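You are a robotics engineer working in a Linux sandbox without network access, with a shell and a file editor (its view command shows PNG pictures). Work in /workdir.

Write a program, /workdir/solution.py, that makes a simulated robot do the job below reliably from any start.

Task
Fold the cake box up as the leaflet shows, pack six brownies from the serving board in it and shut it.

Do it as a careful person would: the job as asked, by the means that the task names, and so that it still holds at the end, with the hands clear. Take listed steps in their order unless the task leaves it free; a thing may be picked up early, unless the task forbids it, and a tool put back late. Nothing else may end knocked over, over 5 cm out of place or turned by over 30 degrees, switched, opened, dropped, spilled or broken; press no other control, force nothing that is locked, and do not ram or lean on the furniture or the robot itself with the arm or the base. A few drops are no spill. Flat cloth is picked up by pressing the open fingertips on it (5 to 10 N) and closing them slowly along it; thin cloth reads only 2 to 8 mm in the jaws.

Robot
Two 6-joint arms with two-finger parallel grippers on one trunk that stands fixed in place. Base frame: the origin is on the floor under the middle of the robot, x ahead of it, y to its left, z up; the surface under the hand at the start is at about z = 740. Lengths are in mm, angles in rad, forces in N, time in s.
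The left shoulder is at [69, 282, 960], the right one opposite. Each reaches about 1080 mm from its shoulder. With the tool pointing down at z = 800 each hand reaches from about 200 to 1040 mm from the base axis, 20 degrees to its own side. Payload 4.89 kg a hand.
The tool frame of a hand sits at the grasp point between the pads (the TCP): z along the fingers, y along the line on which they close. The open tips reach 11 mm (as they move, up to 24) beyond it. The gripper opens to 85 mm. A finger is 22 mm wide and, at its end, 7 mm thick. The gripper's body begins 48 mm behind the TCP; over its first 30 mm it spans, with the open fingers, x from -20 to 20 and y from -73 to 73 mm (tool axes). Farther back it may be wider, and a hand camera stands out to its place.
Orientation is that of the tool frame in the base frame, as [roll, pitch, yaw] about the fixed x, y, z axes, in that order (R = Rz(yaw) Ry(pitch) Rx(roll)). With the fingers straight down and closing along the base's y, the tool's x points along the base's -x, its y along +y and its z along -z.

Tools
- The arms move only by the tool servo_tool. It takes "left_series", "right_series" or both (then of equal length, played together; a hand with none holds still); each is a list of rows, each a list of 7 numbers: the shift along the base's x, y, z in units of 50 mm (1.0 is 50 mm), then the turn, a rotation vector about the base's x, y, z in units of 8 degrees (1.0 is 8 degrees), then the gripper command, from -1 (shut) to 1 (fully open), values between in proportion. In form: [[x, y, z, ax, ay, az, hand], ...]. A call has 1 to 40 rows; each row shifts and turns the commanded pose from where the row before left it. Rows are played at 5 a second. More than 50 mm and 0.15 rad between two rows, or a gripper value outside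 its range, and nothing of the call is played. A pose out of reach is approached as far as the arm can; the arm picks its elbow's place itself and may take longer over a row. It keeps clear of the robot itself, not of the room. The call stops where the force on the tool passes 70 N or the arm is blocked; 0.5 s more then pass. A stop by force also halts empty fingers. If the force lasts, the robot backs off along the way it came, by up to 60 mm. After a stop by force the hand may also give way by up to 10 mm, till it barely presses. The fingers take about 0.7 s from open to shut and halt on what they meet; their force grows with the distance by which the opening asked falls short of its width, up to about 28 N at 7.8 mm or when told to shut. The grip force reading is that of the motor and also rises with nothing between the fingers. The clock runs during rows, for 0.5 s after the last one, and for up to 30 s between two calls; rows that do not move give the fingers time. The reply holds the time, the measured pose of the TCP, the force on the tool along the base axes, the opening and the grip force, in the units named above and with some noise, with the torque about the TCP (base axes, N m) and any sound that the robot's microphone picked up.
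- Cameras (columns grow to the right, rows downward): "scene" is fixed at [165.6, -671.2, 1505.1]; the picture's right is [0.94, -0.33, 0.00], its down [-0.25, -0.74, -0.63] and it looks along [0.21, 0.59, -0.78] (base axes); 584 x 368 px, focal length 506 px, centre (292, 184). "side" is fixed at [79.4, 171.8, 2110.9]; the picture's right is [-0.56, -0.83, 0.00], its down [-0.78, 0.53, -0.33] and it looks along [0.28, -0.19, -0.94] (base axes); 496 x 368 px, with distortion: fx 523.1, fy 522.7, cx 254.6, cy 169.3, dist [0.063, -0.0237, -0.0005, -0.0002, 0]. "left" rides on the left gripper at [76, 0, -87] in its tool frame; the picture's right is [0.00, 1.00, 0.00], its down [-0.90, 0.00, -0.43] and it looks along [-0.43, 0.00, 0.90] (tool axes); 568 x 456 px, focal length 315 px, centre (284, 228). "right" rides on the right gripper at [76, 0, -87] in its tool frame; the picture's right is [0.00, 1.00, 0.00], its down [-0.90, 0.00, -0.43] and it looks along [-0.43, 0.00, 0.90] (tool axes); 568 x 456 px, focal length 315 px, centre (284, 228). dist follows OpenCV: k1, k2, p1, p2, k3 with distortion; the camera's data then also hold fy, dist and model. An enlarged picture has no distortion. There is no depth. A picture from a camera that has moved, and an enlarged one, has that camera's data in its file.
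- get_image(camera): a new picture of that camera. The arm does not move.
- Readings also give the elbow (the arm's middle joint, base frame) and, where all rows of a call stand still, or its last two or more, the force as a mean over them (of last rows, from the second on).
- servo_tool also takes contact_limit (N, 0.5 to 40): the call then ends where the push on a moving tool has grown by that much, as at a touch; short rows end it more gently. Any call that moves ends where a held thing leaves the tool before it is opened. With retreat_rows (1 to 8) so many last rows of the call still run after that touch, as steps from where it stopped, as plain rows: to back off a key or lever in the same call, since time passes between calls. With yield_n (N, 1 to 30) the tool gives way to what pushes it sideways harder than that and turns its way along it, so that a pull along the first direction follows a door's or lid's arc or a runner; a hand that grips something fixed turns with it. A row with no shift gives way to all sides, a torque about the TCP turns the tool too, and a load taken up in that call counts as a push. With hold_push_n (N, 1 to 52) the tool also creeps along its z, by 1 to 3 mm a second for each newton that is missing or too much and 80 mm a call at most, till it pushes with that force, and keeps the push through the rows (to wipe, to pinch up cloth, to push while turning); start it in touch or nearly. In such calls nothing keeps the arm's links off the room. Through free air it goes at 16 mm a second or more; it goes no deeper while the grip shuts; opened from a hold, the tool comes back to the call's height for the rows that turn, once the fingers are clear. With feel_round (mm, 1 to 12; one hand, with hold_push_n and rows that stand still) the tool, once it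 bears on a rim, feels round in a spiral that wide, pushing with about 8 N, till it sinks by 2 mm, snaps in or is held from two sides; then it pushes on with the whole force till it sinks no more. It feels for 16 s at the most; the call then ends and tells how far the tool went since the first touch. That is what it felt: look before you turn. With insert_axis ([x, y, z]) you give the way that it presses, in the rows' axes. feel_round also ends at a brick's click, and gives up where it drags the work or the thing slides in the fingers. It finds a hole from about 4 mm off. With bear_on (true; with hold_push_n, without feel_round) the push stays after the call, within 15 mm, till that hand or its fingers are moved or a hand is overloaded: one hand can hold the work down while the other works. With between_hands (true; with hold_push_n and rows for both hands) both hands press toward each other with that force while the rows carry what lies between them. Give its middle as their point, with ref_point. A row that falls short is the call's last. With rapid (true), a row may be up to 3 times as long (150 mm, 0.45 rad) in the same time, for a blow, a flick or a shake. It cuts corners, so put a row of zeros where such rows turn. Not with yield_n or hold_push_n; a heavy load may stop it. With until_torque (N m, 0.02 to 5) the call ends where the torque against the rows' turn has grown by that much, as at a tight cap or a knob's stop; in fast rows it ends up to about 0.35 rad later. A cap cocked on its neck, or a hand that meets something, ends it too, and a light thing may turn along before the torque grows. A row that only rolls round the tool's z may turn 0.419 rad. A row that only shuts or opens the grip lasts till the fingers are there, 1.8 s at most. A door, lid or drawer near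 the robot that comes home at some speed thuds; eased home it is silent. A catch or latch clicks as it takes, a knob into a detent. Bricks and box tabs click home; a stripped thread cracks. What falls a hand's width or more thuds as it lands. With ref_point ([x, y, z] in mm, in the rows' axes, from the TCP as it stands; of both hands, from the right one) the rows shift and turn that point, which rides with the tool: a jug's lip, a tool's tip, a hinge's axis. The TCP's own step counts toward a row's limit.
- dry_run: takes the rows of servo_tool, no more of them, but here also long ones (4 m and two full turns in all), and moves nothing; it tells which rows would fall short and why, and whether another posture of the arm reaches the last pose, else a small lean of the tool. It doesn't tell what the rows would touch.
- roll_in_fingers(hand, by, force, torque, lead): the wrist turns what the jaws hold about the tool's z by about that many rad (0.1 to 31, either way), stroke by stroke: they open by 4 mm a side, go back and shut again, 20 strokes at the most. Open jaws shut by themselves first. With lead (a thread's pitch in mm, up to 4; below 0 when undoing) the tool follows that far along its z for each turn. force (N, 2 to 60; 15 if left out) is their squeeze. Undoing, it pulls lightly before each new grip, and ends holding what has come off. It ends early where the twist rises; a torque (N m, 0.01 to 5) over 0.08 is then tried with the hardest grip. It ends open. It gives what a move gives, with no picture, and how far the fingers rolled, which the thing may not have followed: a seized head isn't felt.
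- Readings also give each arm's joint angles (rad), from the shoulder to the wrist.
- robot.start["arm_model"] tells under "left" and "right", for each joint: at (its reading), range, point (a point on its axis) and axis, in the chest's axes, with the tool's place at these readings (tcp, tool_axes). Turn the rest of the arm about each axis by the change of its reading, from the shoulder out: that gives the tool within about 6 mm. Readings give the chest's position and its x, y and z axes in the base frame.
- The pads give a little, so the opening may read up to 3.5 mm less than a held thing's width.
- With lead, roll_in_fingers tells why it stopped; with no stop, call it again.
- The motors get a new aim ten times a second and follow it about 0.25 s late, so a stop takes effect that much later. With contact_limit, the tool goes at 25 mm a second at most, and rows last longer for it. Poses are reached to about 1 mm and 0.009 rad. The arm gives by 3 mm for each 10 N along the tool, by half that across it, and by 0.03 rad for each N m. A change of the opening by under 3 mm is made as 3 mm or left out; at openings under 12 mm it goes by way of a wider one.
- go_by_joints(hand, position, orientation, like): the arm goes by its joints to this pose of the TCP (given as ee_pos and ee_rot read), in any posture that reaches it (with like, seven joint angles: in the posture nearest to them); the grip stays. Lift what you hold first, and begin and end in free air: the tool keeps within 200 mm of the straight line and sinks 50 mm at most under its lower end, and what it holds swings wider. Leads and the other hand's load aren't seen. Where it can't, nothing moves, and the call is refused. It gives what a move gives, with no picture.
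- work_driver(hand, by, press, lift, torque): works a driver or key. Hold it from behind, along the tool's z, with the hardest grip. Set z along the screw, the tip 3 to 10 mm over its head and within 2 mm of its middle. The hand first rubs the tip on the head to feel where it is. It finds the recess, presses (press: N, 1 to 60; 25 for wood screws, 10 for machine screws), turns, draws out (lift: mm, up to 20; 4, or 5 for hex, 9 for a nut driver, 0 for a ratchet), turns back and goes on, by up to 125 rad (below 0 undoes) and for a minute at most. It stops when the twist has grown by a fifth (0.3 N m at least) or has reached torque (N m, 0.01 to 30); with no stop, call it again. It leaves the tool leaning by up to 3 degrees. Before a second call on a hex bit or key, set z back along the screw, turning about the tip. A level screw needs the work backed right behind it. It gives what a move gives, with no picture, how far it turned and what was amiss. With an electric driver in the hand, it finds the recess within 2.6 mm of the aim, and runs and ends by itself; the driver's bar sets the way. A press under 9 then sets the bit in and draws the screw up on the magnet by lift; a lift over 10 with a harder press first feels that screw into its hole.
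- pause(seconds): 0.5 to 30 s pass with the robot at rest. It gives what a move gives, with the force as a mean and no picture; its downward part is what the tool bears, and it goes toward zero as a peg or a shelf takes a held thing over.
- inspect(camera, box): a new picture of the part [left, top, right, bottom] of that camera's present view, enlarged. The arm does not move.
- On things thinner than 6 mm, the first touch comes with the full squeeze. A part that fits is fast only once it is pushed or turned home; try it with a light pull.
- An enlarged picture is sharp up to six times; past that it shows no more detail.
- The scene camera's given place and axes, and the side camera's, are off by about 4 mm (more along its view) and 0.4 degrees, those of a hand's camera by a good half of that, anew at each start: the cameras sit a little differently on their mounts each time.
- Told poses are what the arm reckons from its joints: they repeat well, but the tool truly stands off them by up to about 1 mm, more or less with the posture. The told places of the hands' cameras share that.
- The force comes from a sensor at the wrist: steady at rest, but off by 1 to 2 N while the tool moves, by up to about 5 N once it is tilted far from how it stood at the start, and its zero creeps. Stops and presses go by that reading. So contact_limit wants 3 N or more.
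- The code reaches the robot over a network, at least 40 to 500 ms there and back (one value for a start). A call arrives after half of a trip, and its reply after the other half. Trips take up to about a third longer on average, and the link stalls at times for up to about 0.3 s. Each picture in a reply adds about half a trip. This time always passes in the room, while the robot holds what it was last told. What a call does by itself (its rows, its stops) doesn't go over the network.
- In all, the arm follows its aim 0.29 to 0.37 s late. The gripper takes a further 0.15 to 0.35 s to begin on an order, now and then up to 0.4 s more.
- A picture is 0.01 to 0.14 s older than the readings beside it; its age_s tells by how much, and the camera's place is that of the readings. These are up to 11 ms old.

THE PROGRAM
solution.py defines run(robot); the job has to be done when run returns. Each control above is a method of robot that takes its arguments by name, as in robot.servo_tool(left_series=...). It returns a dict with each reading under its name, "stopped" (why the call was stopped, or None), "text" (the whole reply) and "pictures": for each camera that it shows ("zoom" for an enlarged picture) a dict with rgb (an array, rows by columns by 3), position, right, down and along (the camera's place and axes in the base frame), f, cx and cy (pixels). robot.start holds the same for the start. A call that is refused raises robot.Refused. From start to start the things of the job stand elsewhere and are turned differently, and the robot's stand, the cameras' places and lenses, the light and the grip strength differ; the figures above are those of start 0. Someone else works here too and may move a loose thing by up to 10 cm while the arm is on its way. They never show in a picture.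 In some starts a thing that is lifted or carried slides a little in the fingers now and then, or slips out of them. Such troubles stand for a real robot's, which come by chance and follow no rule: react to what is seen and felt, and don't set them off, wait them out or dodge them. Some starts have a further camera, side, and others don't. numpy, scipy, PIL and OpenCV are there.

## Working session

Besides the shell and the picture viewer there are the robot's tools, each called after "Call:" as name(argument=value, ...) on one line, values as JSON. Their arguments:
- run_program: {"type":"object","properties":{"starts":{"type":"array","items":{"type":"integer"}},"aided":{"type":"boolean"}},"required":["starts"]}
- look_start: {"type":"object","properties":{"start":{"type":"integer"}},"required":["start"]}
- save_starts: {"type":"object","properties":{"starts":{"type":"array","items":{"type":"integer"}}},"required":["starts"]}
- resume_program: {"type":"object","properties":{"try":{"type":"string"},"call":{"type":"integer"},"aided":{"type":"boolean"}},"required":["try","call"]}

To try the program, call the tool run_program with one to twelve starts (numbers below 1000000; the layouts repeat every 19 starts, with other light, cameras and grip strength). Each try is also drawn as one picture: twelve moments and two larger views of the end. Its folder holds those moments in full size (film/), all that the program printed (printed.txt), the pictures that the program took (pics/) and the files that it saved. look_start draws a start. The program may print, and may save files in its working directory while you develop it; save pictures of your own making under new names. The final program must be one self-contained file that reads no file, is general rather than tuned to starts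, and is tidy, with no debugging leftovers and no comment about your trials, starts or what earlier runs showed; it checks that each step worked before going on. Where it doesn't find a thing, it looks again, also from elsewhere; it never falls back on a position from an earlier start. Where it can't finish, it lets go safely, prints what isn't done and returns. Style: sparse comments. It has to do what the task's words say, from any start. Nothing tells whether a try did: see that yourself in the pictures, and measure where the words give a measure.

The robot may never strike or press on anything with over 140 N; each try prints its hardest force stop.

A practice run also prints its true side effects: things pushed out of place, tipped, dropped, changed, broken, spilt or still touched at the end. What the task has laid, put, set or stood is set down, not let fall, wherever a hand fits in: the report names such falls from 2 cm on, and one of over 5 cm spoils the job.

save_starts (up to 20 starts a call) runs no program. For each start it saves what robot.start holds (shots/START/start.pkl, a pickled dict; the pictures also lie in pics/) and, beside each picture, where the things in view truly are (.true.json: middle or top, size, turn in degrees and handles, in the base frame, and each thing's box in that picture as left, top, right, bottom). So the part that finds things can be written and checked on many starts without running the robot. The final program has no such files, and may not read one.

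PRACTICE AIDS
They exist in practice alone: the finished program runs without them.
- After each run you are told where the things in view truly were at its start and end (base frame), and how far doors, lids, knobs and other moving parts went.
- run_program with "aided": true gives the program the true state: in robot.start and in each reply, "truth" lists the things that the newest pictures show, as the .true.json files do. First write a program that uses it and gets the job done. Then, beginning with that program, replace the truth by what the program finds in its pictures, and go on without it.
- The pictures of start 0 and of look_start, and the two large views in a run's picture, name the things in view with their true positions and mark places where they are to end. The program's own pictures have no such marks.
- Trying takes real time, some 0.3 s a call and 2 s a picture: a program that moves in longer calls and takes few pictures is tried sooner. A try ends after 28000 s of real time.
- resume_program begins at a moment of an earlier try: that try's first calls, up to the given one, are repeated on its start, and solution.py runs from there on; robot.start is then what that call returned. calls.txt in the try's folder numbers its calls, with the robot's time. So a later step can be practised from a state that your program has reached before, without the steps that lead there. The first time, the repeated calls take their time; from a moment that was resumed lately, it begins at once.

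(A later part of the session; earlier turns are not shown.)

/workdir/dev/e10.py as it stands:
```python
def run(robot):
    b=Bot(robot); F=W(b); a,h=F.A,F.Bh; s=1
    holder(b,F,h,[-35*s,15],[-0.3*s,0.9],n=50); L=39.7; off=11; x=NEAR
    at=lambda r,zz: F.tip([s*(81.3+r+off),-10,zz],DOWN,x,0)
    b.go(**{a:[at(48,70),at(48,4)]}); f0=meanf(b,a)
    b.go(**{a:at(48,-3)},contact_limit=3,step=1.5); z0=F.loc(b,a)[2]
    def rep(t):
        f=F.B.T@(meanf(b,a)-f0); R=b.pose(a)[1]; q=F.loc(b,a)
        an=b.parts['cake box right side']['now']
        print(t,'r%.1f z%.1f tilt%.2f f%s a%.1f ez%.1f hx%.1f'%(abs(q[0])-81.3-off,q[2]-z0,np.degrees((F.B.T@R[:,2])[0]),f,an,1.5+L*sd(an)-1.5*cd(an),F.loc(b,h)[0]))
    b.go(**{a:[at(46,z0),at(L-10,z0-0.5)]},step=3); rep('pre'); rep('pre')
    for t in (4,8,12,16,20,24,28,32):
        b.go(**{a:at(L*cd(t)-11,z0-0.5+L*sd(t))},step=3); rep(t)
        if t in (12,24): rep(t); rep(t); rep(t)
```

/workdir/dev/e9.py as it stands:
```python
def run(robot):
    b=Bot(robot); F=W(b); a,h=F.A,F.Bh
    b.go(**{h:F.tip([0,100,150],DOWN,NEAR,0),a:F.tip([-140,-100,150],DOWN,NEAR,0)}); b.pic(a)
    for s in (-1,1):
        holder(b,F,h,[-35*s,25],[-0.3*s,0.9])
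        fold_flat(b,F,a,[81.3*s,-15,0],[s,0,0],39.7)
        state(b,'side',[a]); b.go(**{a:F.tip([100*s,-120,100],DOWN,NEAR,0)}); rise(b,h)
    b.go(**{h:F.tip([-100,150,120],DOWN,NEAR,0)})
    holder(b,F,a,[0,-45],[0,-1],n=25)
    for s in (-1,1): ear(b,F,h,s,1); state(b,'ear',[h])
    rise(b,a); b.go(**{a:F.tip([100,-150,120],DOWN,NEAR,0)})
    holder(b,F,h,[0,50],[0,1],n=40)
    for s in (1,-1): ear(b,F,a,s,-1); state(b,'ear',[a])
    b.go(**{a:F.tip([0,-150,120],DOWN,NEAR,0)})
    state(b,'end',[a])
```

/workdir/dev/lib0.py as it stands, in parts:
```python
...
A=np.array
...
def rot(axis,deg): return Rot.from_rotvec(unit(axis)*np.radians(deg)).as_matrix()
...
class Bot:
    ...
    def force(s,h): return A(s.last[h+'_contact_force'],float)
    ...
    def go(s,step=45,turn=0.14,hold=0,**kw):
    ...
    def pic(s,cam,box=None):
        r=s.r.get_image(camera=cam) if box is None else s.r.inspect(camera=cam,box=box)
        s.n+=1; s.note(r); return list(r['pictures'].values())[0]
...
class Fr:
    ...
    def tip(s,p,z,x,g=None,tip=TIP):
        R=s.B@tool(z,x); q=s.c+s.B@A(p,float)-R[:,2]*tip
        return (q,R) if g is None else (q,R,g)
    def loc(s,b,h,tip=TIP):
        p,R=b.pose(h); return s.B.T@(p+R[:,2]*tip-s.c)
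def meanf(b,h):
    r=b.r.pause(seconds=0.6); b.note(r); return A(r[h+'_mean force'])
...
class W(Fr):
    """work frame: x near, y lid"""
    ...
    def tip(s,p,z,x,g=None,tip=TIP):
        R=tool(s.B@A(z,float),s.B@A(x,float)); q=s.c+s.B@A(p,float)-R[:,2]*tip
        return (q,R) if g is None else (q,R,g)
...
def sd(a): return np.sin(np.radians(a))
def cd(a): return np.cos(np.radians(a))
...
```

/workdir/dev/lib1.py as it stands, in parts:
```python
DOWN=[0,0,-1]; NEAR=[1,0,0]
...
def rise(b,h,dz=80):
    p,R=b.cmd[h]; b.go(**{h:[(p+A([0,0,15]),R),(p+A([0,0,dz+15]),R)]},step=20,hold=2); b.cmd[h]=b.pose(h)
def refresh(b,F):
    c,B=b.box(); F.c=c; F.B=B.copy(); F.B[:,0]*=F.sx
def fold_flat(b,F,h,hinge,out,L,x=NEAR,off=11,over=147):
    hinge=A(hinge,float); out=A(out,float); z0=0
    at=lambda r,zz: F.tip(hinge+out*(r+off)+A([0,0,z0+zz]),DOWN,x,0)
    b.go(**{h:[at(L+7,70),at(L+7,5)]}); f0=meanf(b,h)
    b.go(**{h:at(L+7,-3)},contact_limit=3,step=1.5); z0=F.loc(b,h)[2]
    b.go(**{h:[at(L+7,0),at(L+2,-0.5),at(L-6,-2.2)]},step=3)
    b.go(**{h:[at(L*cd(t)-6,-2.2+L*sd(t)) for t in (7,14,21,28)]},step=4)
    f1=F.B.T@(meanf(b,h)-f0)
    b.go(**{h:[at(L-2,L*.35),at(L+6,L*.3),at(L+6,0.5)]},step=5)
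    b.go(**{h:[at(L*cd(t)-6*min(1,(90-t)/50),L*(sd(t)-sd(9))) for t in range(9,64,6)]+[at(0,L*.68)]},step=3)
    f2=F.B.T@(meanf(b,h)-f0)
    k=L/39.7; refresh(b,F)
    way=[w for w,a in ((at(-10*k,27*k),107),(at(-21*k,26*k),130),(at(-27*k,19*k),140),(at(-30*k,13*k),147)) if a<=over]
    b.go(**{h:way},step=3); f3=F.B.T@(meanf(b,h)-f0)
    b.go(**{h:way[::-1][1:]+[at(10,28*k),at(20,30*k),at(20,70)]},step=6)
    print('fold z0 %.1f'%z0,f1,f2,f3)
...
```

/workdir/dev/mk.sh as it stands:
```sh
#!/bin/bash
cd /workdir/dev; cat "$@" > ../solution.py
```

Call:
resume_program(try="020_start4", call=20, aided=true)

```text
start 4: the program ran to its end; ended at 81 s after 31 calls; force stops 0; side effects: brownie box is still touched; picture: runs/022_start4/film.png
truly, at the start (base frame, mm): cake box middle [506.0, -77.0, 741.0], turned 174.0 degrees; brownie middle [724.0, 91.0, 759.0], turned -87.0 degrees; cake box inside top [506.0, -79.0, 743.0], turned 174.0 degrees; brownie middle [760.0, -194.0, 759.0], turned -81.0 degrees; brownie middle [735.0, 20.0, 759.0], turned -82.0 degrees; brownie middle [713.0, 163.0, 759.0], turned -80.0 degrees; brownie middle [738.0, -52.0, 759.0], turned -78.0 degrees; brownie middle [749.0, -123.0, 759.0], turned -85.0 degrees; cake box left lid wing middle [577.0, -295.0, 741.0], turned to 0.0 degrees (shut 90.0, open 0.0); cake box left back ear middle [596.0, -192.0, 741.0], turned to 0.0 degrees (shut 90.0, open 0.0); cake box lid middle [486.0, -284.0, 741.0], turned to 0.0 degrees (shut 90.0, open 0.0); cake box lid flap middle [476.0, -380.0, 741.0], turned to 0.0 degrees (shut 90.0, open 0.0); cake box back wall middle [496.0, -183.0, 741.0], turned to -0.0 degrees (shut 90.0, open 0.0); cake box left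 side middle [607.0, -87.0, 741.0], turned to 0.0 degrees (shut 90.0, open 0.0); cake box right lid wing middle [394.0, -277.0, 741.0], turned to 0.0 degrees (shut 90.0, open 0.0); snowman head middle [753.0, 413.0, 767.0], turned -90.0 degrees
truly, at the end (base frame, mm): cake box middle [508.0, -77.0, 741.0], turned 175.0 degrees; brownie middle [724.0, 91.0, 759.0], turned -87.0 degrees; cake box inside top [508.0, -79.0, 743.0], turned 175.0 degrees; brownie middle [760.0, -194.0, 759.0], turned -81.0 degrees; brownie middle [713.0, 163.0, 759.0], turned -80.0 degrees; brownie middle [738.0, -52.0, 759.0], turned -78.0 degrees; brownie middle [749.0, -123.0, 759.0], turned -85.0 degrees; cake box right side middle [407.0, -68.0, 742.0], turned to 0.1 degrees (shut 90.0, open 0.0); cake box left side middle [593.0, -85.0, 761.0], turned to 79.5 degrees (shut 90.0, open 0.0); cake box back wall middle [498.0, -183.0, 741.0], turned to 0.4 degrees (shut 90.0, open 0.0); cake box left back ear middle [587.0, -190.0, 760.0], turned to -10.9 degrees (shut 90.0, open 0.0); cake box right front ear middle [417.0, 39.0, 742.0], turned to 0.2 degrees (shut 90.0, open 0.0); cake box right back ear middle [398.0, -173.0, 742.0], turned to 1.3 degrees (shut 90.0, open 0.0); cake box front wall middle [518.0, 29.0, 742.0], turned to 0.1 degrees (shut 90.0, open 0.0); cake box left front ear middle [607.0, 21.0, 760.0], turned to -10.9 degrees (shut 90.0, open 0.0); cake box wall top middle [520.0, 51.0, 742.0], turned to -0.0 degrees (shut 90.0, open 0.0)
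truly, parts that move: cake box left lid wing turns from 90 (shut) to 0 (open) degrees: 0 at the start, 0 to 0 on the way, 0 at the end; cake box left back ear turns from 90 (shut) to 0 (open) degrees: 0 at the start, -10.9 to 0 on the way, -10.9 at the end; cake box lid turns from 90 (shut) to 0 (open) degrees: 0 at the start, 0 to 0 on the way, 0 at the end; cake box lid flap turns from 90 (shut) to 0 (open) degrees: 0 at the start, 0 to 0 on the way, 0 at the end; cake box back wall turns from 90 (shut) to 0 (open) degrees: -0 at the start, -0 to 0.4 on the way, 0.4 at the end; cake box left side turns from 90 (shut) to 0 (open) degrees: 0 at the start, 0 to 79.5 on the way, 79.5 at the end; cake box right lid wing turns from 90 (shut) to 0 (open) degrees: 0 at the start, 0 to 0 on the way, 0 at the end; cake box left front ear turns from 90 (shut) to 0 (open) degrees: -10.9 at the start, -10.9 to -10.9 on the way, -10.9 at the end
pre r46.4 z0.8 tilt2.41 f[42.1  1.1 10.3] a0.3 ez0.2 hx-36.4
pre r46.4 z0.8 tilt2.41 f[42.1  1.1 10.4] a0.3 ez0.2 hx-36.5
4 r28.8 z4.9 tilt-0.23 f[ 1.6 -0.4  6.5] a0.0 ez0.0 hx-36.6
8 r29.2 z5.7 tilt-0.00 f[ 0.2  0.  -0.2] a0.1 ez0.1 hx-36.7
12 r28.6 z8.4 tilt0.00 f[ 0.3  0.3 -0.3] a0.1 ez0.1 hx-36.8
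12 r28.6 z8.4 tilt-0.00 f[ 0.3  0.2 -0.3] a0.1 ez0.1 hx-36.8
12 r28.6 z8.4 tilt-0.00 f[ 0.3  0.2 -0.3] a0.1 ez0.1 hx-37.0
12 r28.6 z8.4 tilt0.00 f[ 0.3  0.2 -0.3] a0.1 ez0.1 hx-37.0
16 r27.7 z11.0 tilt-0.00 f[ 0.4  0.  -0.4] a0.1 ez0.1 hx-37.1
20 r26.9 z14.0 tilt-0.00 f[ 0.3 -0.5 -0.3] a0.1 ez0.1 hx-37.2
24 r25.9 z16.6 tilt-0.00 f[ 0.4  0.1 -0.4] a0.1 ez0.1 hx-37.3
24 r25.9 z16.6 tilt0.00 f[ 0.5  0.1 -0.4] a0.1 ez0.1 hx-37.3
24 r25.9 z16.6 tilt0.00 f[ 0.4  0.1 -0.3] a0.1 ez0.1 hx-37.4
24 r25.9 z16.6 tilt-0.00 f[ 0.4  0.1 -0.3] a0.1 ez0.1 hx-37.4
28 r24.4 z19.1 tilt0.00 f[ 0.  -0.1 -0. ] a0.1 ez0.1 hx-37.7
32 r22.9 z21.2 tilt0.00 f[0.1 0.2 0.2] a0.1 ez0.1 hx-37.8
```

```bash
cd /workdir/dev; sed -i 's/s=1$/s=-1/; s/cake box right side/cake box left side/' e10.py; ./mk.sh lib0.py lib1.py e10.py
```

```text
(no output)
```

Call:
resume_program(try="020_start4", call=2, aided=true)

```text
start 4: the program ran to its end; ended at 42 s after 31 calls; force stops 0; side effects: brownie box is still touched; picture: runs/023_start4/film.png
truly, at the start (base frame, mm): cake box middle [506.0, -77.0, 741.0], turned 174.0 degrees; brownie middle [724.0, 91.0, 759.0], turned -87.0 degrees; cake box inside top [506.0, -79.0, 743.0], turned 174.0 degrees; brownie middle [760.0, -194.0, 759.0], turned -81.0 degrees; brownie middle [735.0, 20.0, 759.0], turned -82.0 degrees; brownie middle [713.0, 163.0, 759.0], turned -80.0 degrees; brownie middle [738.0, -52.0, 759.0], turned -78.0 degrees; brownie middle [749.0, -123.0, 759.0], turned -85.0 degrees; cake box left lid wing middle [577.0, -295.0, 741.0], turned to 0.0 degrees (shut 90.0, open 0.0); cake box left back ear middle [596.0, -192.0, 741.0], turned to 0.0 degrees (shut 90.0, open 0.0); cake box lid middle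 [486.0, -284.0, 741.0], turned to 0.0 degrees (shut 90.0, open 0.0); cake box lid flap middle [476.0, -380.0, 741.0], turned to 0.0 degrees (shut 90.0, open 0.0); cake box back wall middle [496.0, -183.0, 741.0], turned to -0.0 degrees (shut 90.0, open 0.0); cake box left side middle [607.0, -87.0, 741.0], turned to 0.0 degrees (shut 90.0, open 0.0); cake box right lid wing middle [394.0, -277.0, 741.0], turned to 0.0 degrees (shut 90.0, open 0.0); snowman head middle [753.0, 413.0, 767.0], turned -90.0 degrees
truly, at the end (base frame, mm): cake box middle [505.0, -77.0, 741.0], turned 175.0 degrees; brownie middle [724.0, 91.0, 759.0], turned -87.0 degrees; cake box inside top [505.0, -78.0, 743.0], turned 175.0 degrees; brownie middle [760.0, -194.0, 759.0], turned -81.0 degrees; brownie middle [735.0, 20.0, 759.0], turned -82.0 degrees; brownie middle [713.0, 163.0, 759.0], turned -80.0 degrees; brownie middle [738.0, -52.0, 759.0], turned -78.0 degrees; brownie middle [749.0, -123.0, 759.0], turned -85.0 degrees; cake box left side middle [606.0, -85.0, 743.0], turned to 3.2 degrees (shut 90.0, open 0.0); cake box right side middle [404.0, -68.0, 741.0], turned to 0.2 degrees (shut 90.0, open 0.0); cake box back wall middle [496.0, -182.0, 741.0], turned to 0.3 degrees (shut 90.0, open 0.0); cake box right back ear middle [395.0, -173.0, 742.0], turned to 0.4 degrees (shut 90.0, open 0.0); cake box left front ear middle [615.0, 22.0, 743.0], turned to -0.0 degrees (shut 90.0, open 0.0); cake box left back ear middle [596.0, -190.0, 743.0], turned to 0.1 degrees (shut 90.0, open 0.0); serving board middle [739.0, -16.0, 744.0], turned -83.0 degrees; cake box front wall middle [514.0, 29.0, 742.0], turned to 0.0 degrees (shut 90.0, open 0.0)
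truly, parts that move: cake box left lid wing turns from 90 (shut) to 0 (open) degrees: 0 at the start, 0 to 0 on the way, 0 at the end; cake box left back ear turns from 90 (shut) to 0 (open) degrees: 0 at the start, 0 to 0.1 on the way, 0.1 at the end; cake box lid turns from 90 (shut) to 0 (open) degrees: 0 at the start, 0 to 0 on the way, 0 at the end; cake box lid flap turns from 90 (shut) to 0 (open) degrees: 0 at the start, 0 to 0 on the way, 0 at the end; cake box back wall turns from 90 (shut) to 0 (open) degrees: -0 at the start, -0 to 0.3 on the way, 0.3 at the end; cake box left side turns from 90 (shut) to 0 (open) degrees: 0 at the start, 0 to 18.1 on the way, 3.2 at the end; cake box right lid wing turns from 90 (shut) to 0 (open) degrees: 0 at the start, 0 to 0 on the way, 0 at the end; cake box left front ear turns from 90 (shut) to 0 (open) degrees: 0 at the start, 0 to 0 on the way, -0 at the end
pre r38.2 z1.4 tilt-1.37 f[-23.3   0.4   0.6] a1.8 ez1.2 hx35.5
pre r38.1 z1.4 tilt-1.37 f[-22.9   0.1   0.6] a1.8 ez1.2 hx35.6
4 r37.6 z4.1 tilt-1.43 f[-23.3   1.3  -1.2] a5.7 ez4.0 hx36.0
8 r37.0 z6.0 tilt-1.32 f[-22.2  -1.5  -1.5] a9.1 ez6.3 hx36.1
12 r36.4 z8.8 tilt-1.37 f[-21.9  -1.6  -1.5] a13.1 ez9.0 hx36.2
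12 r36.3 z8.8 tilt-1.37 f[-21.7  -1.7  -1.4] a13.1 ez9.0 hx36.2
12 r36.1 z8.8 tilt-1.32 f[-21.4  -1.8  -1.4] a13.1 ez9.0 hx36.3
12 r36.1 z8.8 tilt-1.32 f[-21.2  -1.9  -1.3] a13.1 ez9.0 hx36.3
16 r35.4 z12.2 tilt-1.32 f[-20.7  -2.   -0.7] a18.1 ez12.4 hx36.2
20 r27.1 z12.3 tilt0.12 f[-0.4  0.   0.2] a3.2 ez2.2 hx36.1
24 r26.4 z14.9 tilt0.12 f[-0.2 -0.1 -0.2] a3.2 ez2.2 hx36.0
24 r26.4 z15.0 tilt0.12 f[-0.2 -0.1 -0.2] a3.2 ez2.2 hx36.0
24 r26.4 z14.9 tilt0.12 f[-0.2 -0.1 -0.2] a3.2 ez2.2 hx35.9
24 r26.4 z15.0 tilt0.12 f[-0.2 -0.  -0.2] a3.2 ez2.2 hx35.9
28 r25.1 z17.2 tilt0.12 f[-0.2  0.3 -0.5] a3.2 ez2.2 hx35.8
32 r24.1 z19.4 tilt0.12 f[-0.4 -0.2 -0.1] a3.2 ez2.2 hx35.7
```

```bash
cd /workdir/dev; python3 - <<'E'
s=open('e10.py').read()
s=s[:s.index("    b.go(**{a:[at(46,z0)")]+"""    b.go(**{a:[at(46,z0),at(L-8,z0-1)]},step=3); rep('pre')
    b.go(**{a:[at(L-8,z0-7)]},step=3); rep('down')
    for t in (0,6,12,18,24,30,38,46,54,62):
        b.go(**{a:at(L*cd(t)-8*min(1,(100-t)/70),z0-2+L*sd(t))},step=3); rep(t)
"""
open('e10.py','w').write(s)
E
./mk.sh lib0.py lib1.py e10.py
```

```text
(no output)
```

Call:
resume_program(try="020_start4", call=2, aided=true)

```text
start 4: the program ran to its end; ended at 42 s after 30 calls; force stops 0; side effects: brownie box is still touched; picture: runs/024_start4/film.png
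truly, at the start (base frame, mm): cake box middle [506.0, -77.0, 741.0], turned 174.0 degrees; brownie middle [724.0, 91.0, 759.0], turned -87.0 degrees; cake box inside top [506.0, -79.0, 743.0], turned 174.0 degrees; brownie middle [760.0, -194.0, 759.0], turned -81.0 degrees; brownie middle [735.0, 20.0, 759.0], turned -82.0 degrees; brownie middle [713.0, 163.0, 759.0], turned -80.0 degrees; brownie middle [738.0, -52.0, 759.0], turned -78.0 degrees; brownie middle [749.0, -123.0, 759.0], turned -85.0 degrees; cake box left lid wing middle [577.0, -295.0, 741.0], turned to 0.0 degrees (shut 90.0, open 0.0); cake box left back ear middle [596.0, -192.0, 741.0], turned to 0.0 degrees (shut 90.0, open 0.0); cake box lid middle [486.0, -284.0, 741.0], turned to 0.0 degrees (shut 90.0, open 0.0); cake box lid flap middle [476.0, -380.0, 741.0], turned to 0.0 degrees (shut 90.0, open 0.0); cake box back wall middle [496.0, -183.0, 741.0], turned to -0.0 degrees (shut 90.0, open 0.0); cake box left side middle [607.0, -87.0, 741.0], turned to 0.0 degrees (shut 90.0, open 0.0); cake box right lid wing middle [394.0, -277.0, 741.0], turned to 0.0 degrees (shut 90.0, open 0.0); snowman head middle [753.0, 413.0, 767.0], turned -90.0 degrees
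truly, at the end (base frame, mm): cake box middle [506.0, -77.0, 741.0], turned 175.0 degrees; brownie middle [724.0, 91.0, 759.0], turned -87.0 degrees; cake box inside top [506.0, -79.0, 743.0], turned 175.0 degrees; brownie middle [760.0, -194.0, 759.0], turned -81.0 degrees; brownie middle [735.0, 20.0, 759.0], turned -82.0 degrees; brownie middle [713.0, 163.0, 759.0], turned -80.0 degrees; brownie middle [738.0, -52.0, 759.0], turned -78.0 degrees; brownie middle [749.0, -123.0, 759.0], turned -85.0 degrees; cake box left side middle [607.0, -86.0, 742.0], turned to 2.8 degrees (shut 90.0, open 0.0); cake box right side middle [405.0, -68.0, 741.0], turned to 0.2 degrees (shut 90.0, open 0.0); cake box back wall middle [496.0, -183.0, 741.0], turned to 0.3 degrees (shut 90.0, open 0.0); cake box right back ear middle [396.0, -173.0, 742.0], turned to 0.4 degrees (shut 90.0, open 0.0); cake box left front ear middle [616.0, 21.0, 742.0], turned to -0.0 degrees (shut 90.0, open 0.0); cake box left back ear middle [596.0, -191.0, 742.0], turned to 0.3 degrees (shut 90.0, open 0.0); cake box front wall middle [516.0, 29.0, 742.0], turned to 0.0 degrees (shut 90.0, open 0.0); serving board middle [739.0, -16.0, 744.0], turned -83.0 degrees
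truly, parts that move: cake box left lid wing turns from 90 (shut) to 0 (open) degrees: 0 at the start, 0 to 0 on the way, 0 at the end; cake box left back ear turns from 90 (shut) to 0 (open) degrees: 0 at the start, 0 to 0.3 on the way, 0.3 at the end; cake box lid turns from 90 (shut) to 0 (open) degrees: 0 at the start, 0 to 0 on the way, 0 at the end; cake box lid flap turns from 90 (shut) to 0 (open) degrees: 0 at the start, 0 to 0 on the way, 0 at the end; cake box back wall turns from 90 (shut) to 0 (open) degrees: -0 at the start, -0 to 0.3 on the way, 0.3 at the end; cake box left side turns from 90 (shut) to 0 (open) degrees: 0 at the start, 0 to 16.4 on the way, 2.8 at the end; cake box right lid wing turns from 90 (shut) to 0 (open) degrees: 0 at the start, 0 to 0 on the way, 0 at the end; cake box left front ear turns from 90 (shut) to 0 (open) degrees: 0 at the start, 0 to 0 on the way, -0 at the end
pre r38.9 z0.4 tilt-1.09 f[-18.5   0.6  -0. ] a0.3 ez0.2 hx35.0
down r38.9 z0.1 tilt-1.03 f[-15.4  -1.5  11.7] a-0.0 ez0.0 hx35.0
0 r38.7 z0.2 tilt-0.97 f[-17.9   0.2   1.8] a0.1 ez0.1 hx35.1
6 r38.6 z2.9 tilt-1.09 f[-17.8   0.9  -1.1] a4.3 ez3.0 hx35.3
12 r37.7 z7.0 tilt-1.09 f[-17.3   0.7  -2.2] a10.5 ez7.3 hx35.4
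18 r36.7 z11.1 tilt-1.20 f[-18.4   1.   -1.9] a16.4 ez11.3 hx35.5
24 r29.1 z14.2 tilt0.11 f[-0.3  0.1 -0.4] a2.8 ez1.9 hx35.5
30 r27.6 z17.5 tilt0.11 f[-0.2 -0.2  0. ] a2.8 ez1.9 hx35.4
38 r25.6 z22.0 tilt0.11 f[-0.1  0.1 -0.2] a2.8 ez1.9 hx35.3
46 r23.3 z26.1 tilt0.11 f[-0.6  0.2 -0.1] a2.8 ez1.9 hx35.3
54 r19.2 z29.8 tilt0.11 f[ 0.1  0.3 -0.3] a2.8 ez1.9 hx35.2
62 r15.4 z33.1 tilt0.11 f[-0.6 -0.2 -0.2] a2.8 ez1.9 hx35.2
```

```bash
cd /workdir/dev; python3 - <<'E'
s=open('lib1.py').read()
i=s.index("    b.go(**{h:[at(L+7,70)"); j=s.index("    f2=F.B.T")
s=s[:i]+"""    b.go(**{h:[at(L+7,70),at(L+7,5)]}); f0=meanf(b,h)
    r=b.go(**{h:at(L+7,-6)},contact_limit=3,step=1.5); z0=F.loc(b,h)[2]; f1=0; low=0
    if r['stopped']:
        b.go(**{h:[at(L+7,0.3),at(L+2,0.3),at(L-10,0)]},step=3); f1=F.B.T@(meanf(b,h)-f0)
        b.go(**{h:[at(L*cd(t)-11,L*sd(t)) for t in (6,12,18,24)]+[at(L+6,L*.45),at(L+6,0.3)]},step=4)
        b.go(**{h:[at(L+1,0),at(L-7,-1.5)]+[at(L*cd(t)-7*min(1,(90-t)/50),L*(sd(t)-sd(6))-1.5) for t in range(12,64,6)]+[at(0,L*.68)]},step=3)
    else:
        z0=0
        b.go(**{h:[at(L+1,-5),at(L-6,-5)]+[at(L*cd(t)-7*min(1,(90-t)/50),L*sd(t)-5) for t in range(6,64,6)]+[at(0,L*.68)]},step=3)
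"""+s[j:]
s+='''
def drag(b,F,h,p,shift,deg,n=12):
    T=lambda z:F.tip([p[0],p[1],z],DOWN,NEAR,85,tip=11)
    b.go(**{h:[T(60),T(10)]}); b.go(**{h:T(-2)},contact_limit=3,step=1.5)
    b.go(**{h:b.cmd[h]},hold=3,hold_push_n=n)
    q,R=b.cmd[h]; Q=rot([0,0,1],deg)
    b.go(**{h:(F.c+Q@(q-F.c)+shift,Q@R)},step=5,turn=0.03,hold_push_n=n)
    print('drag',b.force(h),b.last[h+'_gripper_width']); rise(b,h); refresh(b,F); print(b.parts['cake box'])
'''
open('lib1.py','w').write(s)
s=open('e9.py').read()
s=s.replace("    for s in (-1,1):\n        holder","    drag(b,F,h,[0,40],A([-22,30,0]),6)\n    for s in (-1,1):\n        holder",1).replace("[-0.3*s,0.9])","[-0.3*s,0.9],n=50)")
open('e9.py','w').write(s)
E
./mk.sh lib0.py lib1.py e9.py; python3 mock.py 4
```

```text
4 
```

Call:
run_program(starts=[4], aided=true)

```text
start 4: the program ran to its end; ended at 156 s after 73 calls; force stops 0; side effects: brownie box is still touched; picture: runs/025_start4/film.png
truly, at the start (base frame, mm): cake box middle [506.0, -77.0, 741.0], turned 174.0 degrees; brownie middle [724.0, 91.0, 759.0], turned -87.0 degrees; cake box inside top [506.0, -79.0, 743.0], turned 174.0 degrees; brownie middle [760.0, -194.0, 759.0], turned -81.0 degrees; brownie middle [735.0, 20.0, 759.0], turned -82.0 degrees; brownie middle [713.0, 163.0, 759.0], turned -80.0 degrees; brownie middle [738.0, -52.0, 759.0], turned -78.0 degrees; brownie middle [749.0, -123.0, 759.0], turned -85.0 degrees; cake box left lid wing middle [577.0, -295.0, 741.0], turned to 0.0 degrees (shut 90.0, open 0.0); cake box left back ear middle [596.0, -192.0, 741.0], turned to 0.0 degrees (shut 90.0, open 0.0); cake box lid middle [486.0, -284.0, 741.0], turned to 0.0 degrees (shut 90.0, open 0.0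); cake box lid flap middle [476.0, -380.0, 741.0], turned to 0.0 degrees (shut 90.0, open 0.0); cake box back wall middle [496.0, -183.0, 741.0], turned to -0.0 degrees (shut 90.0, open 0.0); cake box left side middle [607.0, -87.0, 741.0], turned to 0.0 degrees (shut 90.0, open 0.0); cake box right lid wing middle [394.0, -277.0, 741.0], turned to 0.0 degrees (shut 90.0, open 0.0); snowman head middle [753.0, 413.0, 767.0], turned -90.0 degrees
truly, at the end (base frame, mm): cake box middle [496.0, -59.0, 741.0], turned 178.0 degrees; brownie middle [724.0, 91.0, 759.0], turned -87.0 degrees; cake box inside top [496.0, -60.0, 743.0], turned 178.0 degrees; brownie middle [760.0, -194.0, 759.0], turned -81.0 degrees; brownie middle [735.0, 20.0, 759.0], turned -82.0 degrees; brownie middle [713.0, 163.0, 759.0], turned -80.0 degrees; brownie middle [738.0, -52.0, 759.0], turned -78.0 degrees; brownie middle [749.0, -123.0, 759.0], turned -85.0 degrees; cake box back wall middle [491.0, -165.0, 741.0], turned to 0.4 degrees (shut 90.0, open 0.0); cake box right back ear middle [428.0, -141.0, 765.0], turned to 86.2 degrees (shut 90.0, open 0.0); cake box left back ear middle [557.0, -147.0, 766.0], turned to 84.6 degrees (shut 90.0, open 0.0); cake box right side middle [410.0, -55.0, 761.0], turned to 77.1 degrees (shut 90.0, open 0.0); cake box left side middle [582.0, -62.0, 760.0], turned to 75.3 degrees (shut 90.0, open 0.0); cake box inner wall middle [502.0, 93.0, 742.0], turned to -0.0 degrees (shut 90.0, open 0.0); cake box wall top middle [501.0, 70.0, 742.0], turned to -0.0 degrees (shut 90.0, open 0.0); cake box lid middle [487.0, -266.0, 742.0], turned to -0.3 degrees (shut 90.0, open 0.0)
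truly, parts that move: cake box left lid wing turns from 90 (shut) to 0 (open) degrees: 0 at the start, 0 to 0 on the way, 0 at the end; cake box left back ear turns from 90 (shut) to 0 (open) degrees: 0 at the start, -28.1 to 156 on the way, 84.6 at the end; cake box lid turns from 90 (shut) to 0 (open) degrees: 0 at the start, -0.3 to 0 on the way, -0.3 at the end; cake box lid flap turns from 90 (shut) to 0 (open) degrees: 0 at the start, 0 to 0 on the way, 0 at the end; cake box back wall turns from 90 (shut) to 0 (open) degrees: -0 at the start, -0 to 0.4 on the way, 0.4 at the end; cake box left side turns from 90 (shut) to 0 (open) degrees: 0 at the start, 0 to 146.8 on the way, 75.3 at the end; cake box right lid wing turns from 90 (shut) to 0 (open) degrees: 0 at the start, 0 to 0 on the way, 0 at the end; cake box left front ear turns from 90 (shut) to 0 (open) degrees: 0 at the start, -28.2 to 158.9 on the way, 86.3 at the end
drag [ 0.7 -3.9  9.3] 86.4
{'name': 'cake box', 'centre': [493.0, -58.0, 741.0], 'size': [163.0, 173.0, 3.0], 'yaw': 177.0, 'tilt': 0, 'foot_top_z': [740.0, 743.0], 'n': 7}
fold z0 -0.3 [-21.1   0.6  -0.1] [-4.7 -0.7  1.3] [-7.5 -2.  12.7]
side Lbe=-10.7 Lfe=-10.7 Lside=79.4 Rbe=0.7 [492.0, -58.0, 741.0] 178.0 0
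fold z0 0.0 0 [ 4.9 -0.2  2.2] [12.6 -1.6 13.2]
side Lbe=-10.6 Lfe=-10.6 Lside=79.3 Rbe=-25.5 Rfe=-25.4 Rside=81.8 [496.0, -58.0, 741.0] 178.0 0
ear -1 1 [ 0.8  0.2 -0.3]
ear Lbe=84.6 Lfe=-10.6 Lside=75.0 Rfe=-25.4 Rside=81.7 [495.0, -59.0, 741.0] 177.0 0
ear 1 1 [-0.5  0.2 -0.4]
ear Lfe=-10.6 Lside=75.0 Rbe=86.2 Rfe=-25.4 Rside=77.5 [495.0, -59.0, 741.0] 177.0 0
ear 1 -1 [-0.9 -0.2 -0.4]
ear Lbe=84.6 Lside=75.0 Rbe=86.2 Rfe=84.4 Rside=77.1 [495.0, -59.0, 741.0] 178.0 0
ear -1 -1 [ 0.3 -0.7 -0.4]
ear Lbe=84.6 Lfe=86.3 Lside=75.3 Rbe=86.2 Rside=77.1 [496.0, -59.0, 741.0] 178.0 0
end Lbe=84.6 Lside=75.3 Rbe=86.2 Rside=77.1 [496.0, -59.0, 741.0] 178.0 0
```

```bash
cd /workdir; tail -2 runs/025_start4/calls.txt; ls runs/025_start4/pics | tail -3
```

```text
72 155.4 s servo_tool
73 155.6 s get_image
094_left.png
096_left.json
096_left.png
```

```bash
cd /workdir/dev; cat > e11.py <<'E'
def chain(b):
    P=b.parts; g=lambda k:P['cake box '+k]['now'] if 'cake box '+k in P and P['cake box '+k]['n']==b.n else np.nan
    return ' '.join('%s=%.0f'%(k[:1]+k.split()[-1][:1],g(k)) for k in ('front wall','wall top','inner wall','left front ear','right front ear','left side','right side'))
def run(robot):
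    b=Bot(robot); F=W(b); a,h=F.A,F.Bh
    at=lambda u,zz,g=0: F.tip([0,-86.5-u-6.5,zz],DOWN,NEAR,g)
    b.go(**{a:[at(110,90)]}); b.pic(a); print([k for k,v in b.parts.items() if v['n']==b.n])
    b.go(**{a:[at(90,60),at(90,5)]}); f0=meanf(b,a)
    b.go(**{a:at(90,-6)},contact_limit=3,step=1.5); z0=F.loc(b,a)[2]
    def rep(t):
        f=F.B.T@(meanf(b,a)-f0); q=F.loc(b,a)
        print(t,'u%.1f z%.1f f%s'%(-q[1]-93,q[2]-z0,f),chain(b))
    b.go(**{a:[at(90,z0+.3),at(83-7,z0)]},step=3); rep('pre')
    for t in (5,10,15,20,26,33,40,50,60,70,80,90):
        R=76-6*min(t/40,1)
        b.go(**{a:at(R*cd(t),z0+R*sd(t))},step=3); rep(t)
E
./mk.sh lib0.py lib1.py e11.py
```

```text
(no output)
```

Call:
resume_program(try="025_start4", call=73, aided=true)

```text
start 4: the program ran to its end; ended at 196 s after 31 calls; force stops 0; side effects: brownie box is still touched; picture: runs/026_start4/film.png
truly, at the start (base frame, mm): cake box middle [506.0, -77.0, 741.0], turned 174.0 degrees; brownie middle [724.0, 91.0, 759.0], turned -87.0 degrees; cake box inside top [506.0, -79.0, 743.0], turned 174.0 degrees; brownie middle [760.0, -194.0, 759.0], turned -81.0 degrees; brownie middle [735.0, 20.0, 759.0], turned -82.0 degrees; brownie middle [713.0, 163.0, 759.0], turned -80.0 degrees; brownie middle [738.0, -52.0, 759.0], turned -78.0 degrees; brownie middle [749.0, -123.0, 759.0], turned -85.0 degrees; cake box left lid wing middle [577.0, -295.0, 741.0], turned to 0.0 degrees (shut 90.0, open 0.0); cake box left back ear middle [596.0, -192.0, 741.0], turned to 0.0 degrees (shut 90.0, open 0.0); cake box lid middle [486.0, -284.0, 741.0], turned to 0.0 degrees (shut 90.0, open 0.0); cake box lid flap middle [476.0, -380.0, 741.0], turned to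 0.0 degrees (shut 90.0, open 0.0); cake box back wall middle [496.0, -183.0, 741.0], turned to -0.0 degrees (shut 90.0, open 0.0); cake box left side middle [607.0, -87.0, 741.0], turned to 0.0 degrees (shut 90.0, open 0.0); cake box right lid wing middle [394.0, -277.0, 741.0], turned to 0.0 degrees (shut 90.0, open 0.0); snowman head middle [753.0, 413.0, 767.0], turned -90.0 degrees
truly, at the end (base frame, mm): cake box middle [497.0, -60.0, 741.0], turned 178.0 degrees; brownie middle [724.0, 91.0, 759.0], turned -87.0 degrees; cake box inside top [497.0, -62.0, 743.0], turned 178.0 degrees; brownie middle [760.0, -194.0, 759.0], turned -81.0 degrees; brownie middle [735.0, 20.0, 759.0], turned -82.0 degrees; brownie middle [713.0, 163.0, 759.0], turned -80.0 degrees; brownie middle [738.0, -52.0, 759.0], turned -78.0 degrees; brownie middle [749.0, -123.0, 759.0], turned -85.0 degrees; cake box back wall middle [492.0, -166.0, 741.0], turned to 0.4 degrees (shut 90.0, open 0.0); cake box right back ear middle [429.0, -142.0, 765.0], turned to 86.1 degrees (shut 90.0, open 0.0); cake box left back ear middle [558.0, -148.0, 766.0], turned to 84.5 degrees (shut 90.0, open 0.0); cake box right front ear middle [438.0, 28.0, 766.0], turned to 84.3 degrees (shut 90.0, open 0.0); cake box front wall middle [501.0, 46.0, 742.0], turned to 0.2 degrees (shut 90.0, open 0.0); cake box left front ear middle [563.0, 22.0, 766.0], turned to 86.3 degrees (shut 90.0, open 0.0); cake box wall top middle [502.0, 69.0, 743.0], turned to 13.7 degrees (shut 90.0, open 0.0); cake box inner wall middle [503.0, 91.0, 748.0], turned to -1.2 degrees (shut 90.0, open 0.0)
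truly, parts that move: cake box left lid wing turns from 90 (shut) to 0 (open) degrees: 0 at the start, 0 to 0 on the way, 0 at the end; cake box left back ear turns from 90 (shut) to 0 (open) degrees: 0 at the start, -28.1 to 156 on the way, 84.5 at the end; cake box lid turns from 90 (shut) to 0 (open) degrees: 0 at the start, -0.3 to 0 on the way, -0.3 at the end; cake box lid flap turns from 90 (shut) to 0 (open) degrees: 0 at the start, 0 to 0 on the way, 0 at the end; cake box back wall turns from 90 (shut) to 0 (open) degrees: -0 at the start, -0 to 0.4 on the way, 0.4 at the end; cake box left side turns from 90 (shut) to 0 (open) degrees: 0 at the start, 0 to 146.8 on the way, 75.3 at the end; cake box right lid wing turns from 90 (shut) to 0 (open) degrees: 0 at the start, 0 to 0 on the way, 0 at the end; cake box left front ear turns from 90 (shut) to 0 (open) degrees: 0 at the start, -28.2 to 158.9 on the way, 86.3 at the end
['cake box', 'brownie', 'cake box inside', 'cake box back wall', 'cake box right back ear', 'cake box left back ear', 'cake box right side', 'cake box left side', 'cake box inner wall', 'cake box wall top', 'cake box lid']
pre u80.9 z-0.1 f[  0.6 -14.6   3. ] fw=-0 wt=-0 iw=-0 le=nan re=nan ls=75 rs=77
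5 u79.7 z5.4 f[  0.2 -13.6   0.3] fw=1 wt=4 iw=4 le=nan re=nan ls=75 rs=77
10 u78.1 z12.4 f[ -1.1 -13.6   1.3] fw=1 wt=8 iw=8 le=nan re=84 ls=nan rs=77
15 u75.8 z19.1 f[  0.4 -12.9   1.9] fw=3 wt=12 iw=11 le=nan re=84 ls=nan rs=77
20 u73.2 z25.1 f[ -0.  -12.3   2.7] fw=5 wt=15 iw=14 le=86 re=84 ls=nan rs=nan
26 u68.0 z32.0 f[ 1.1 -9.5  3.3] fw=4 wt=26 iw=14 le=86 re=84 ls=nan rs=nan
33 u61.7 z39.1 f[-0.5 -5.2  1.6] fw=5 wt=36 iw=14 le=86 re=84 ls=nan rs=nan
40 u54.3 z44.3 f[ 0.   0.1 -0.9] fw=0 wt=14 iw=-1 le=86 re=84 ls=nan rs=nan
50 u45.9 z53.1 f[ 0.3 -0.1 -0.7] fw=0 wt=14 iw=-1 le=86 re=84 ls=nan rs=nan
60 u35.7 z60.0 f[-0.2  0.  -0.4] fw=0 wt=14 iw=-1 le=86 re=84 ls=nan rs=nan
70 u24.0 z65.5 f[ 0.1  0.2 -0.6] fw=0 wt=14 iw=-1 le=86 re=84 ls=nan rs=nan
80 u12.6 z67.9 f[-0.2 -0.  -0.4] fw=0 wt=14 iw=-1 le=86 re=84 ls=nan rs=nan
90 u0.6 z69.3 f[ 0.1  0.  -0.6] fw=0 wt=14 iw=-1 le=86 re=84 ls=nan rs=nan
```

```bash
cd /workdir/dev; python3 - <<'E'
s=open('e11.py').read()
s=s[:s.index("    b.go(**{a:[at(90,z0+.3)")]+"""    b.go(**{a:[at(90,z0+.3),at(83-7,z0)]+[at((76-6*t/40)*cd(t),z0+(76-6*t/40)*sd(t)) for t in range(5,41,5)]+[at(90,48),at(90,z0+0.5)]},step=4); rep('st1')
    b.pic('side')
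    b.go(**{a:at(77,z0+0.5)},step=3); rep('pre')
    for t in (15,25,35,45,55,65,75,85,95):
        b.go(**{a:at(77*cd(t),z0-7+77*sd(t))},step=4); rep(t)
    for t in (115,135,150,165,180):
        b.go(**{a:at(-3+31*cd(t),z0+42+31*sd(t))},step=4); rep(t)
    b.pic('side'); b.pic('scene'); b.pic(h)
"""
open('e11.py','w').write(s)
E
./mk.sh lib0.py lib1.py e11.py
```

```text
(no output)
```

Call:
resume_program(try="025_start4", call=73, aided=true)

```text
start 4: the program ran to its end; ended at 212 s after 42 calls; force stops 0; side effects: brownie box is still touched; picture: runs/027_start4/film.png
truly, at the start (base frame, mm): cake box middle [506.0, -77.0, 741.0], turned 174.0 degrees; brownie middle [724.0, 91.0, 759.0], turned -87.0 degrees; cake box inside top [506.0, -79.0, 743.0], turned 174.0 degrees; brownie middle [760.0, -194.0, 759.0], turned -81.0 degrees; brownie middle [735.0, 20.0, 759.0], turned -82.0 degrees; brownie middle [713.0, 163.0, 759.0], turned -80.0 degrees; brownie middle [738.0, -52.0, 759.0], turned -78.0 degrees; brownie middle [749.0, -123.0, 759.0], turned -85.0 degrees; cake box left lid wing middle [577.0, -295.0, 741.0], turned to 0.0 degrees (shut 90.0, open 0.0); cake box left back ear middle [596.0, -192.0, 741.0], turned to 0.0 degrees (shut 90.0, open 0.0); cake box lid middle [486.0, -284.0, 741.0], turned to 0.0 degrees (shut 90.0, open 0.0); cake box lid flap middle [476.0, -380.0, 741.0], turned to 0.0 degrees (shut 90.0, open 0.0); cake box back wall middle [496.0, -183.0, 741.0], turned to -0.0 degrees (shut 90.0, open 0.0); cake box left side middle [607.0, -87.0, 741.0], turned to 0.0 degrees (shut 90.0, open 0.0); cake box right lid wing middle [394.0, -277.0, 741.0], turned to 0.0 degrees (shut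 90.0, open 0.0); snowman head middle [753.0, 413.0, 767.0], turned -90.0 degrees
truly, at the end (base frame, mm): cake box middle [497.0, -61.0, 741.0], turned 178.0 degrees; brownie middle [724.0, 91.0, 759.0], turned -87.0 degrees; cake box inside top [497.0, -62.0, 743.0], turned 178.0 degrees; brownie middle [760.0, -194.0, 759.0], turned -81.0 degrees; brownie middle [735.0, 20.0, 759.0], turned -82.0 degrees; brownie middle [713.0, 163.0, 759.0], turned -80.0 degrees; brownie middle [738.0, -52.0, 759.0], turned -78.0 degrees; brownie middle [749.0, -123.0, 759.0], turned -85.0 degrees; cake box back wall middle [493.0, -167.0, 741.0], turned to 0.5 degrees (shut 90.0, open 0.0); cake box right back ear middle [430.0, -143.0, 765.0], turned to 86.1 degrees (shut 90.0, open 0.0); cake box left back ear middle [559.0, -149.0, 766.0], turned to 84.5 degrees (shut 90.0, open 0.0); cake box front wall middle [502.0, 45.0, 744.0], turned to 6.8 degrees (shut 90.0, open 0.0); cake box right front ear middle [439.0, 28.0, 766.0], turned to 84.3 degrees (shut 90.0, open 0.0); cake box left front ear middle [564.0, 21.0, 766.0], turned to 86.3 degrees (shut 90.0, open 0.0); cake box wall top middle [503.0, 68.0, 748.0], turned to 20.8 degrees (shut 90.0, open 0.0); cake box inner wall middle [504.0, 88.0, 758.0], turned to -0.9 degrees (shut 90.0, open 0.0)
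truly, parts that move: cake box left lid wing turns from 90 (shut) to 0 (open) degrees: 0 at the start, 0 to 0 on the way, 0 at the end; cake box left back ear turns from 90 (shut) to 0 (open) degrees: 0 at the start, 0 to 84.6 on the way, 84.5 at the end; cake box lid turns from 90 (shut) to 0 (open) degrees: 0 at the start, -0.3 to 0 on the way, -0.3 at the end; cake box lid flap turns from 90 (shut) to 0 (open) degrees: 0 at the start, 0 to 0 on the way, 0 at the end; cake box back wall turns from 90 (shut) to 0 (open) degrees: -0 at the start, -0 to 0.5 on the way, 0.5 at the end; cake box left side turns from 90 (shut) to 0 (open) degrees: 0 at the start, 0 to 75.3 on the way, 75.3 at the end; cake box right lid wing turns from 90 (shut) to 0 (open) degrees: 0 at the start, 0 to 0 on the way, 0 at the end; cake box right back ear turns from 90 (shut) to 0 (open) degrees: 86.2 at the start, 86.1 to 86.2 on the way, 86.1 at the end
['cake box', 'brownie', 'cake box inside', 'cake box back wall', 'cake box right back ear', 'cake box left back ear', 'cake box right side', 'cake box left side', 'cake box inner wall', 'cake box wall top', 'cake box lid']
st1 u88.8 z0.8 f[0.1 0.1 0. ] fw=1 wt=14 iw=-2 le=nan re=nan ls=75 rs=77
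pre u84.3 z3.1 f[  0.7 -25.8   6.4] fw=-0 wt=16 iw=1 le=nan re=nan ls=75 rs=77
15 u78.6 z15.5 f[  0.1 -17.9   8.1] fw=-0 wt=28 iw=7 le=nan re=nan ls=75 rs=77
25 u71.0 z26.9 f[ 0.4 -6.1  1.7] fw=3 wt=38 iw=11 le=nan re=84 ls=nan rs=77
35 u63.2 z37.8 f[-2.3 -4.  -0.3] fw=12 wt=40 iw=11 le=86 re=84 ls=nan rs=nan
45 u54.3 z47.9 f[ 0.6 -2.5 -0.9] fw=18 wt=44 iw=11 le=86 re=84 ls=nan rs=nan
55 u43.5 z56.9 f[-0.2  0.3 -0.7] fw=7 wt=21 iw=-1 le=86 re=84 ls=nan rs=nan
65 u31.5 z63.4 f[-0.1  0.2 -0.5] fw=7 wt=21 iw=-1 le=86 re=84 ls=nan rs=nan
75 u18.6 z68.2 f[ 0.3 -0.3 -0.7] fw=7 wt=21 iw=-1 le=86 re=84 ls=nan rs=nan
85 u5.2 z70.0 f[-0.1  0.1 -0.4] fw=7 wt=21 iw=-1 le=86 re=84 ls=nan rs=nan
95 u-8.4 z70.3 f[-0.   0.2 -0.5] fw=7 wt=21 iw=-1 le=86 re=84 ls=nan rs=nan
115 u-17.2 z70.6 f[-0.3 -0.1 -0.4] fw=7 wt=21 iw=-1 le=86 re=84 ls=nan rs=nan
135 u-26.1 z64.3 f[0.  0.4 0. ] fw=7 wt=21 iw=nan le=86 re=84 ls=nan rs=77
150 u-31.3 z58.3 f[ 0.1  0.5 -0.2] fw=7 wt=21 iw=nan le=86 re=84 ls=nan rs=77
165 u-33.8 z50.8 f[-0.2  0.3  0. ] fw=7 wt=21 iw=-1 le=86 re=84 ls=nan rs=nan
180 u-35.4 z42.7 f[-0.1 -0.1  0.1] fw=7 wt=21 iw=-1 le=86 re=84 ls=nan rs=nan
```

```bash
cd /workdir/dev; python3 - <<'E'
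s=open('e11.py').read()
s=s[:s.index("    b.go(**{a:at(77,z0+0.5)}")]+"""    for u,z in ((82,1),(78,9),(72,17),(64,26),(54,35),(42,45),(28,55),(10,61),(-10,61),(-22,59),(-30,52),(-33,44)):
        b.go(**{a:at(u,z0+z)},step=4); rep((u,z))
    b.pic('side'); b.pic('scene'); b.pic(h)
"""
open('e11.py','w').write(s)
E
./mk.sh lib0.py lib1.py e11.py
```

```text
(no output)
```

Call:
resume_program(try="025_start4", call=73, aided=true)

```text
start 4: the program ran to its end; ended at 205 s after 36 calls; force stops 0; side effects: brownie box is still touched; picture: runs/028_start4/film.png
truly, at the start (base frame, mm): cake box middle [506.0, -77.0, 741.0], turned 174.0 degrees; brownie middle [724.0, 91.0, 759.0], turned -87.0 degrees; cake box inside top [506.0, -79.0, 743.0], turned 174.0 degrees; brownie middle [760.0, -194.0, 759.0], turned -81.0 degrees; brownie middle [735.0, 20.0, 759.0], turned -82.0 degrees; brownie middle [713.0, 163.0, 759.0], turned -80.0 degrees; brownie middle [738.0, -52.0, 759.0], turned -78.0 degrees; brownie middle [749.0, -123.0, 759.0], turned -85.0 degrees; cake box left lid wing middle [577.0, -295.0, 741.0], turned to 0.0 degrees (shut 90.0, open 0.0); cake box left back ear middle [596.0, -192.0, 741.0], turned to 0.0 degrees (shut 90.0, open 0.0); cake box lid middle [486.0, -284.0, 741.0], turned to 0.0 degrees (shut 90.0, open 0.0); cake box lid flap middle [476.0, -380.0, 741.0], turned to 0.0 degrees (shut 90.0, open 0.0); cake box back wall middle [496.0, -183.0, 741.0], turned to -0.0 degrees (shut 90.0, open 0.0); cake box left side middle [607.0, -87.0, 741.0], turned to 0.0 degrees (shut 90.0, open 0.0); cake box right lid wing middle [394.0, -277.0, 741.0], turned to 0.0 degrees (shut 90.0, open 0.0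); snowman head middle [753.0, 413.0, 767.0], turned -90.0 degrees
truly, at the end (base frame, mm): cake box middle [497.0, -60.0, 741.0], turned 178.0 degrees; brownie middle [724.0, 91.0, 759.0], turned -87.0 degrees; cake box inside top [497.0, -62.0, 743.0], turned 178.0 degrees; brownie middle [760.0, -194.0, 759.0], turned -81.0 degrees; brownie middle [735.0, 20.0, 759.0], turned -82.0 degrees; brownie middle [713.0, 163.0, 759.0], turned -80.0 degrees; brownie middle [738.0, -52.0, 759.0], turned -78.0 degrees; brownie middle [749.0, -123.0, 759.0], turned -85.0 degrees; cake box back wall middle [492.0, -166.0, 741.0], turned to 0.4 degrees (shut 90.0, open 0.0); cake box right back ear middle [429.0, -142.0, 765.0], turned to 86.1 degrees (shut 90.0, open 0.0); cake box left back ear middle [558.0, -148.0, 766.0], turned to 84.5 degrees (shut 90.0, open 0.0); cake box right front ear middle [438.0, 28.0, 766.0], turned to 84.3 degrees (shut 90.0, open 0.0); cake box left front ear middle [563.0, 22.0, 766.0], turned to 86.3 degrees (shut 90.0, open 0.0); cake box front wall middle [501.0, 46.0, 743.0], turned to 3.7 degrees (shut 90.0, open 0.0); cake box wall top middle [502.0, 68.0, 747.0], turned to 41.3 degrees (shut 90.0, open 0.0); cake box inner wall middle [503.0, 84.0, 762.0], turned to -0.2 degrees (shut 90.0, open 0.0)
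truly, parts that move: cake box left lid wing turns from 90 (shut) to 0 (open) degrees: 0 at the start, 0 to 0 on the way, 0 at the end; cake box left back ear turns from 90 (shut) to 0 (open) degrees: 0 at the start, 0 to 84.6 on the way, 84.5 at the end; cake box lid turns from 90 (shut) to 0 (open) degrees: 0 at the start, -0.3 to 0 on the way, -0.3 at the end; cake box lid flap turns from 90 (shut) to 0 (open) degrees: 0 at the start, 0 to 0 on the way, 0 at the end; cake box back wall turns from 90 (shut) to 0 (open) degrees: -0 at the start, -0 to 0.4 on the way, 0.4 at the end; cake box left side turns from 90 (shut) to 0 (open) degrees: 0 at the start, 0 to 75.3 on the way, 75.3 at the end; cake box right lid wing turns from 90 (shut) to 0 (open) degrees: 0 at the start, 0 to 0 on the way, 0 at the end; cake box right back ear turns from 90 (shut) to 0 (open) degrees: 86.2 at the start, 86.1 to 86.2 on the way, 86.1 at the end
['cake box', 'brownie', 'cake box inside', 'cake box back wall', 'cake box right back ear', 'cake box left back ear', 'cake box right side', 'cake box left side', 'cake box inner wall', 'cake box wall top', 'cake box lid']
st1 u89.4 z0.6 f[ 0.2 -0.   0.1] fw=1 wt=14 iw=-2 le=nan re=nan ls=75 rs=77
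(82, 1) u86.4 z2.6 f[  0.1 -16.    3.5] fw=-0 wt=15 iw=1 le=nan re=nan ls=75 rs=77
(78, 9) u82.6 z11.3 f[  0.6 -17.    5.9] fw=-0 wt=24 iw=5 le=nan re=nan ls=75 rs=77
(72, 17) u76.3 z20.8 f[  2.1 -15.    9. ] fw=-0 wt=34 iw=11 le=nan re=84 ls=nan rs=77
(64, 26) u65.4 z29.6 f[ 1.9 -8.2  6.7] fw=-0 wt=50 iw=13 le=86 re=84 ls=nan rs=nan
(54, 35) u54.2 z36.3 f[ 0.6 -3.6  1.8] fw=3 wt=63 iw=13 le=86 re=84 ls=nan rs=nan
(42, 45) u42.1 z45.2 f[-0.6 -2.8 -0.8] fw=13 wt=69 iw=11 le=86 re=84 ls=nan rs=nan
(28, 55) u27.8 z54.9 f[-0.6 -2.7 -1.1] fw=18 wt=76 iw=9 le=86 re=84 ls=nan rs=nan
(10, 61) u9.4 z61.4 f[ 0.3 -0.1 -0.5] fw=4 wt=41 iw=-0 le=86 re=84 ls=nan rs=nan
(-10, 61) u-10.2 z61.3 f[ 0.2 -0.3 -0.8] fw=4 wt=41 iw=-0 le=86 re=84 ls=nan rs=nan
(-22, 59) u-22.0 z59.2 f[ 0.2 -0.2 -0.4] fw=4 wt=41 iw=-0 le=86 re=84 ls=nan rs=nan
(-30, 52) u-30.3 z52.2 f[-0.  -0.  -0.4] fw=4 wt=41 iw=-0 le=86 re=84 ls=nan rs=nan
(-33, 44) u-33.5 z44.3 f[-0.   0.  -0.2] fw=4 wt=41 iw=-0 le=86 re=84 ls=nan rs=nan
```

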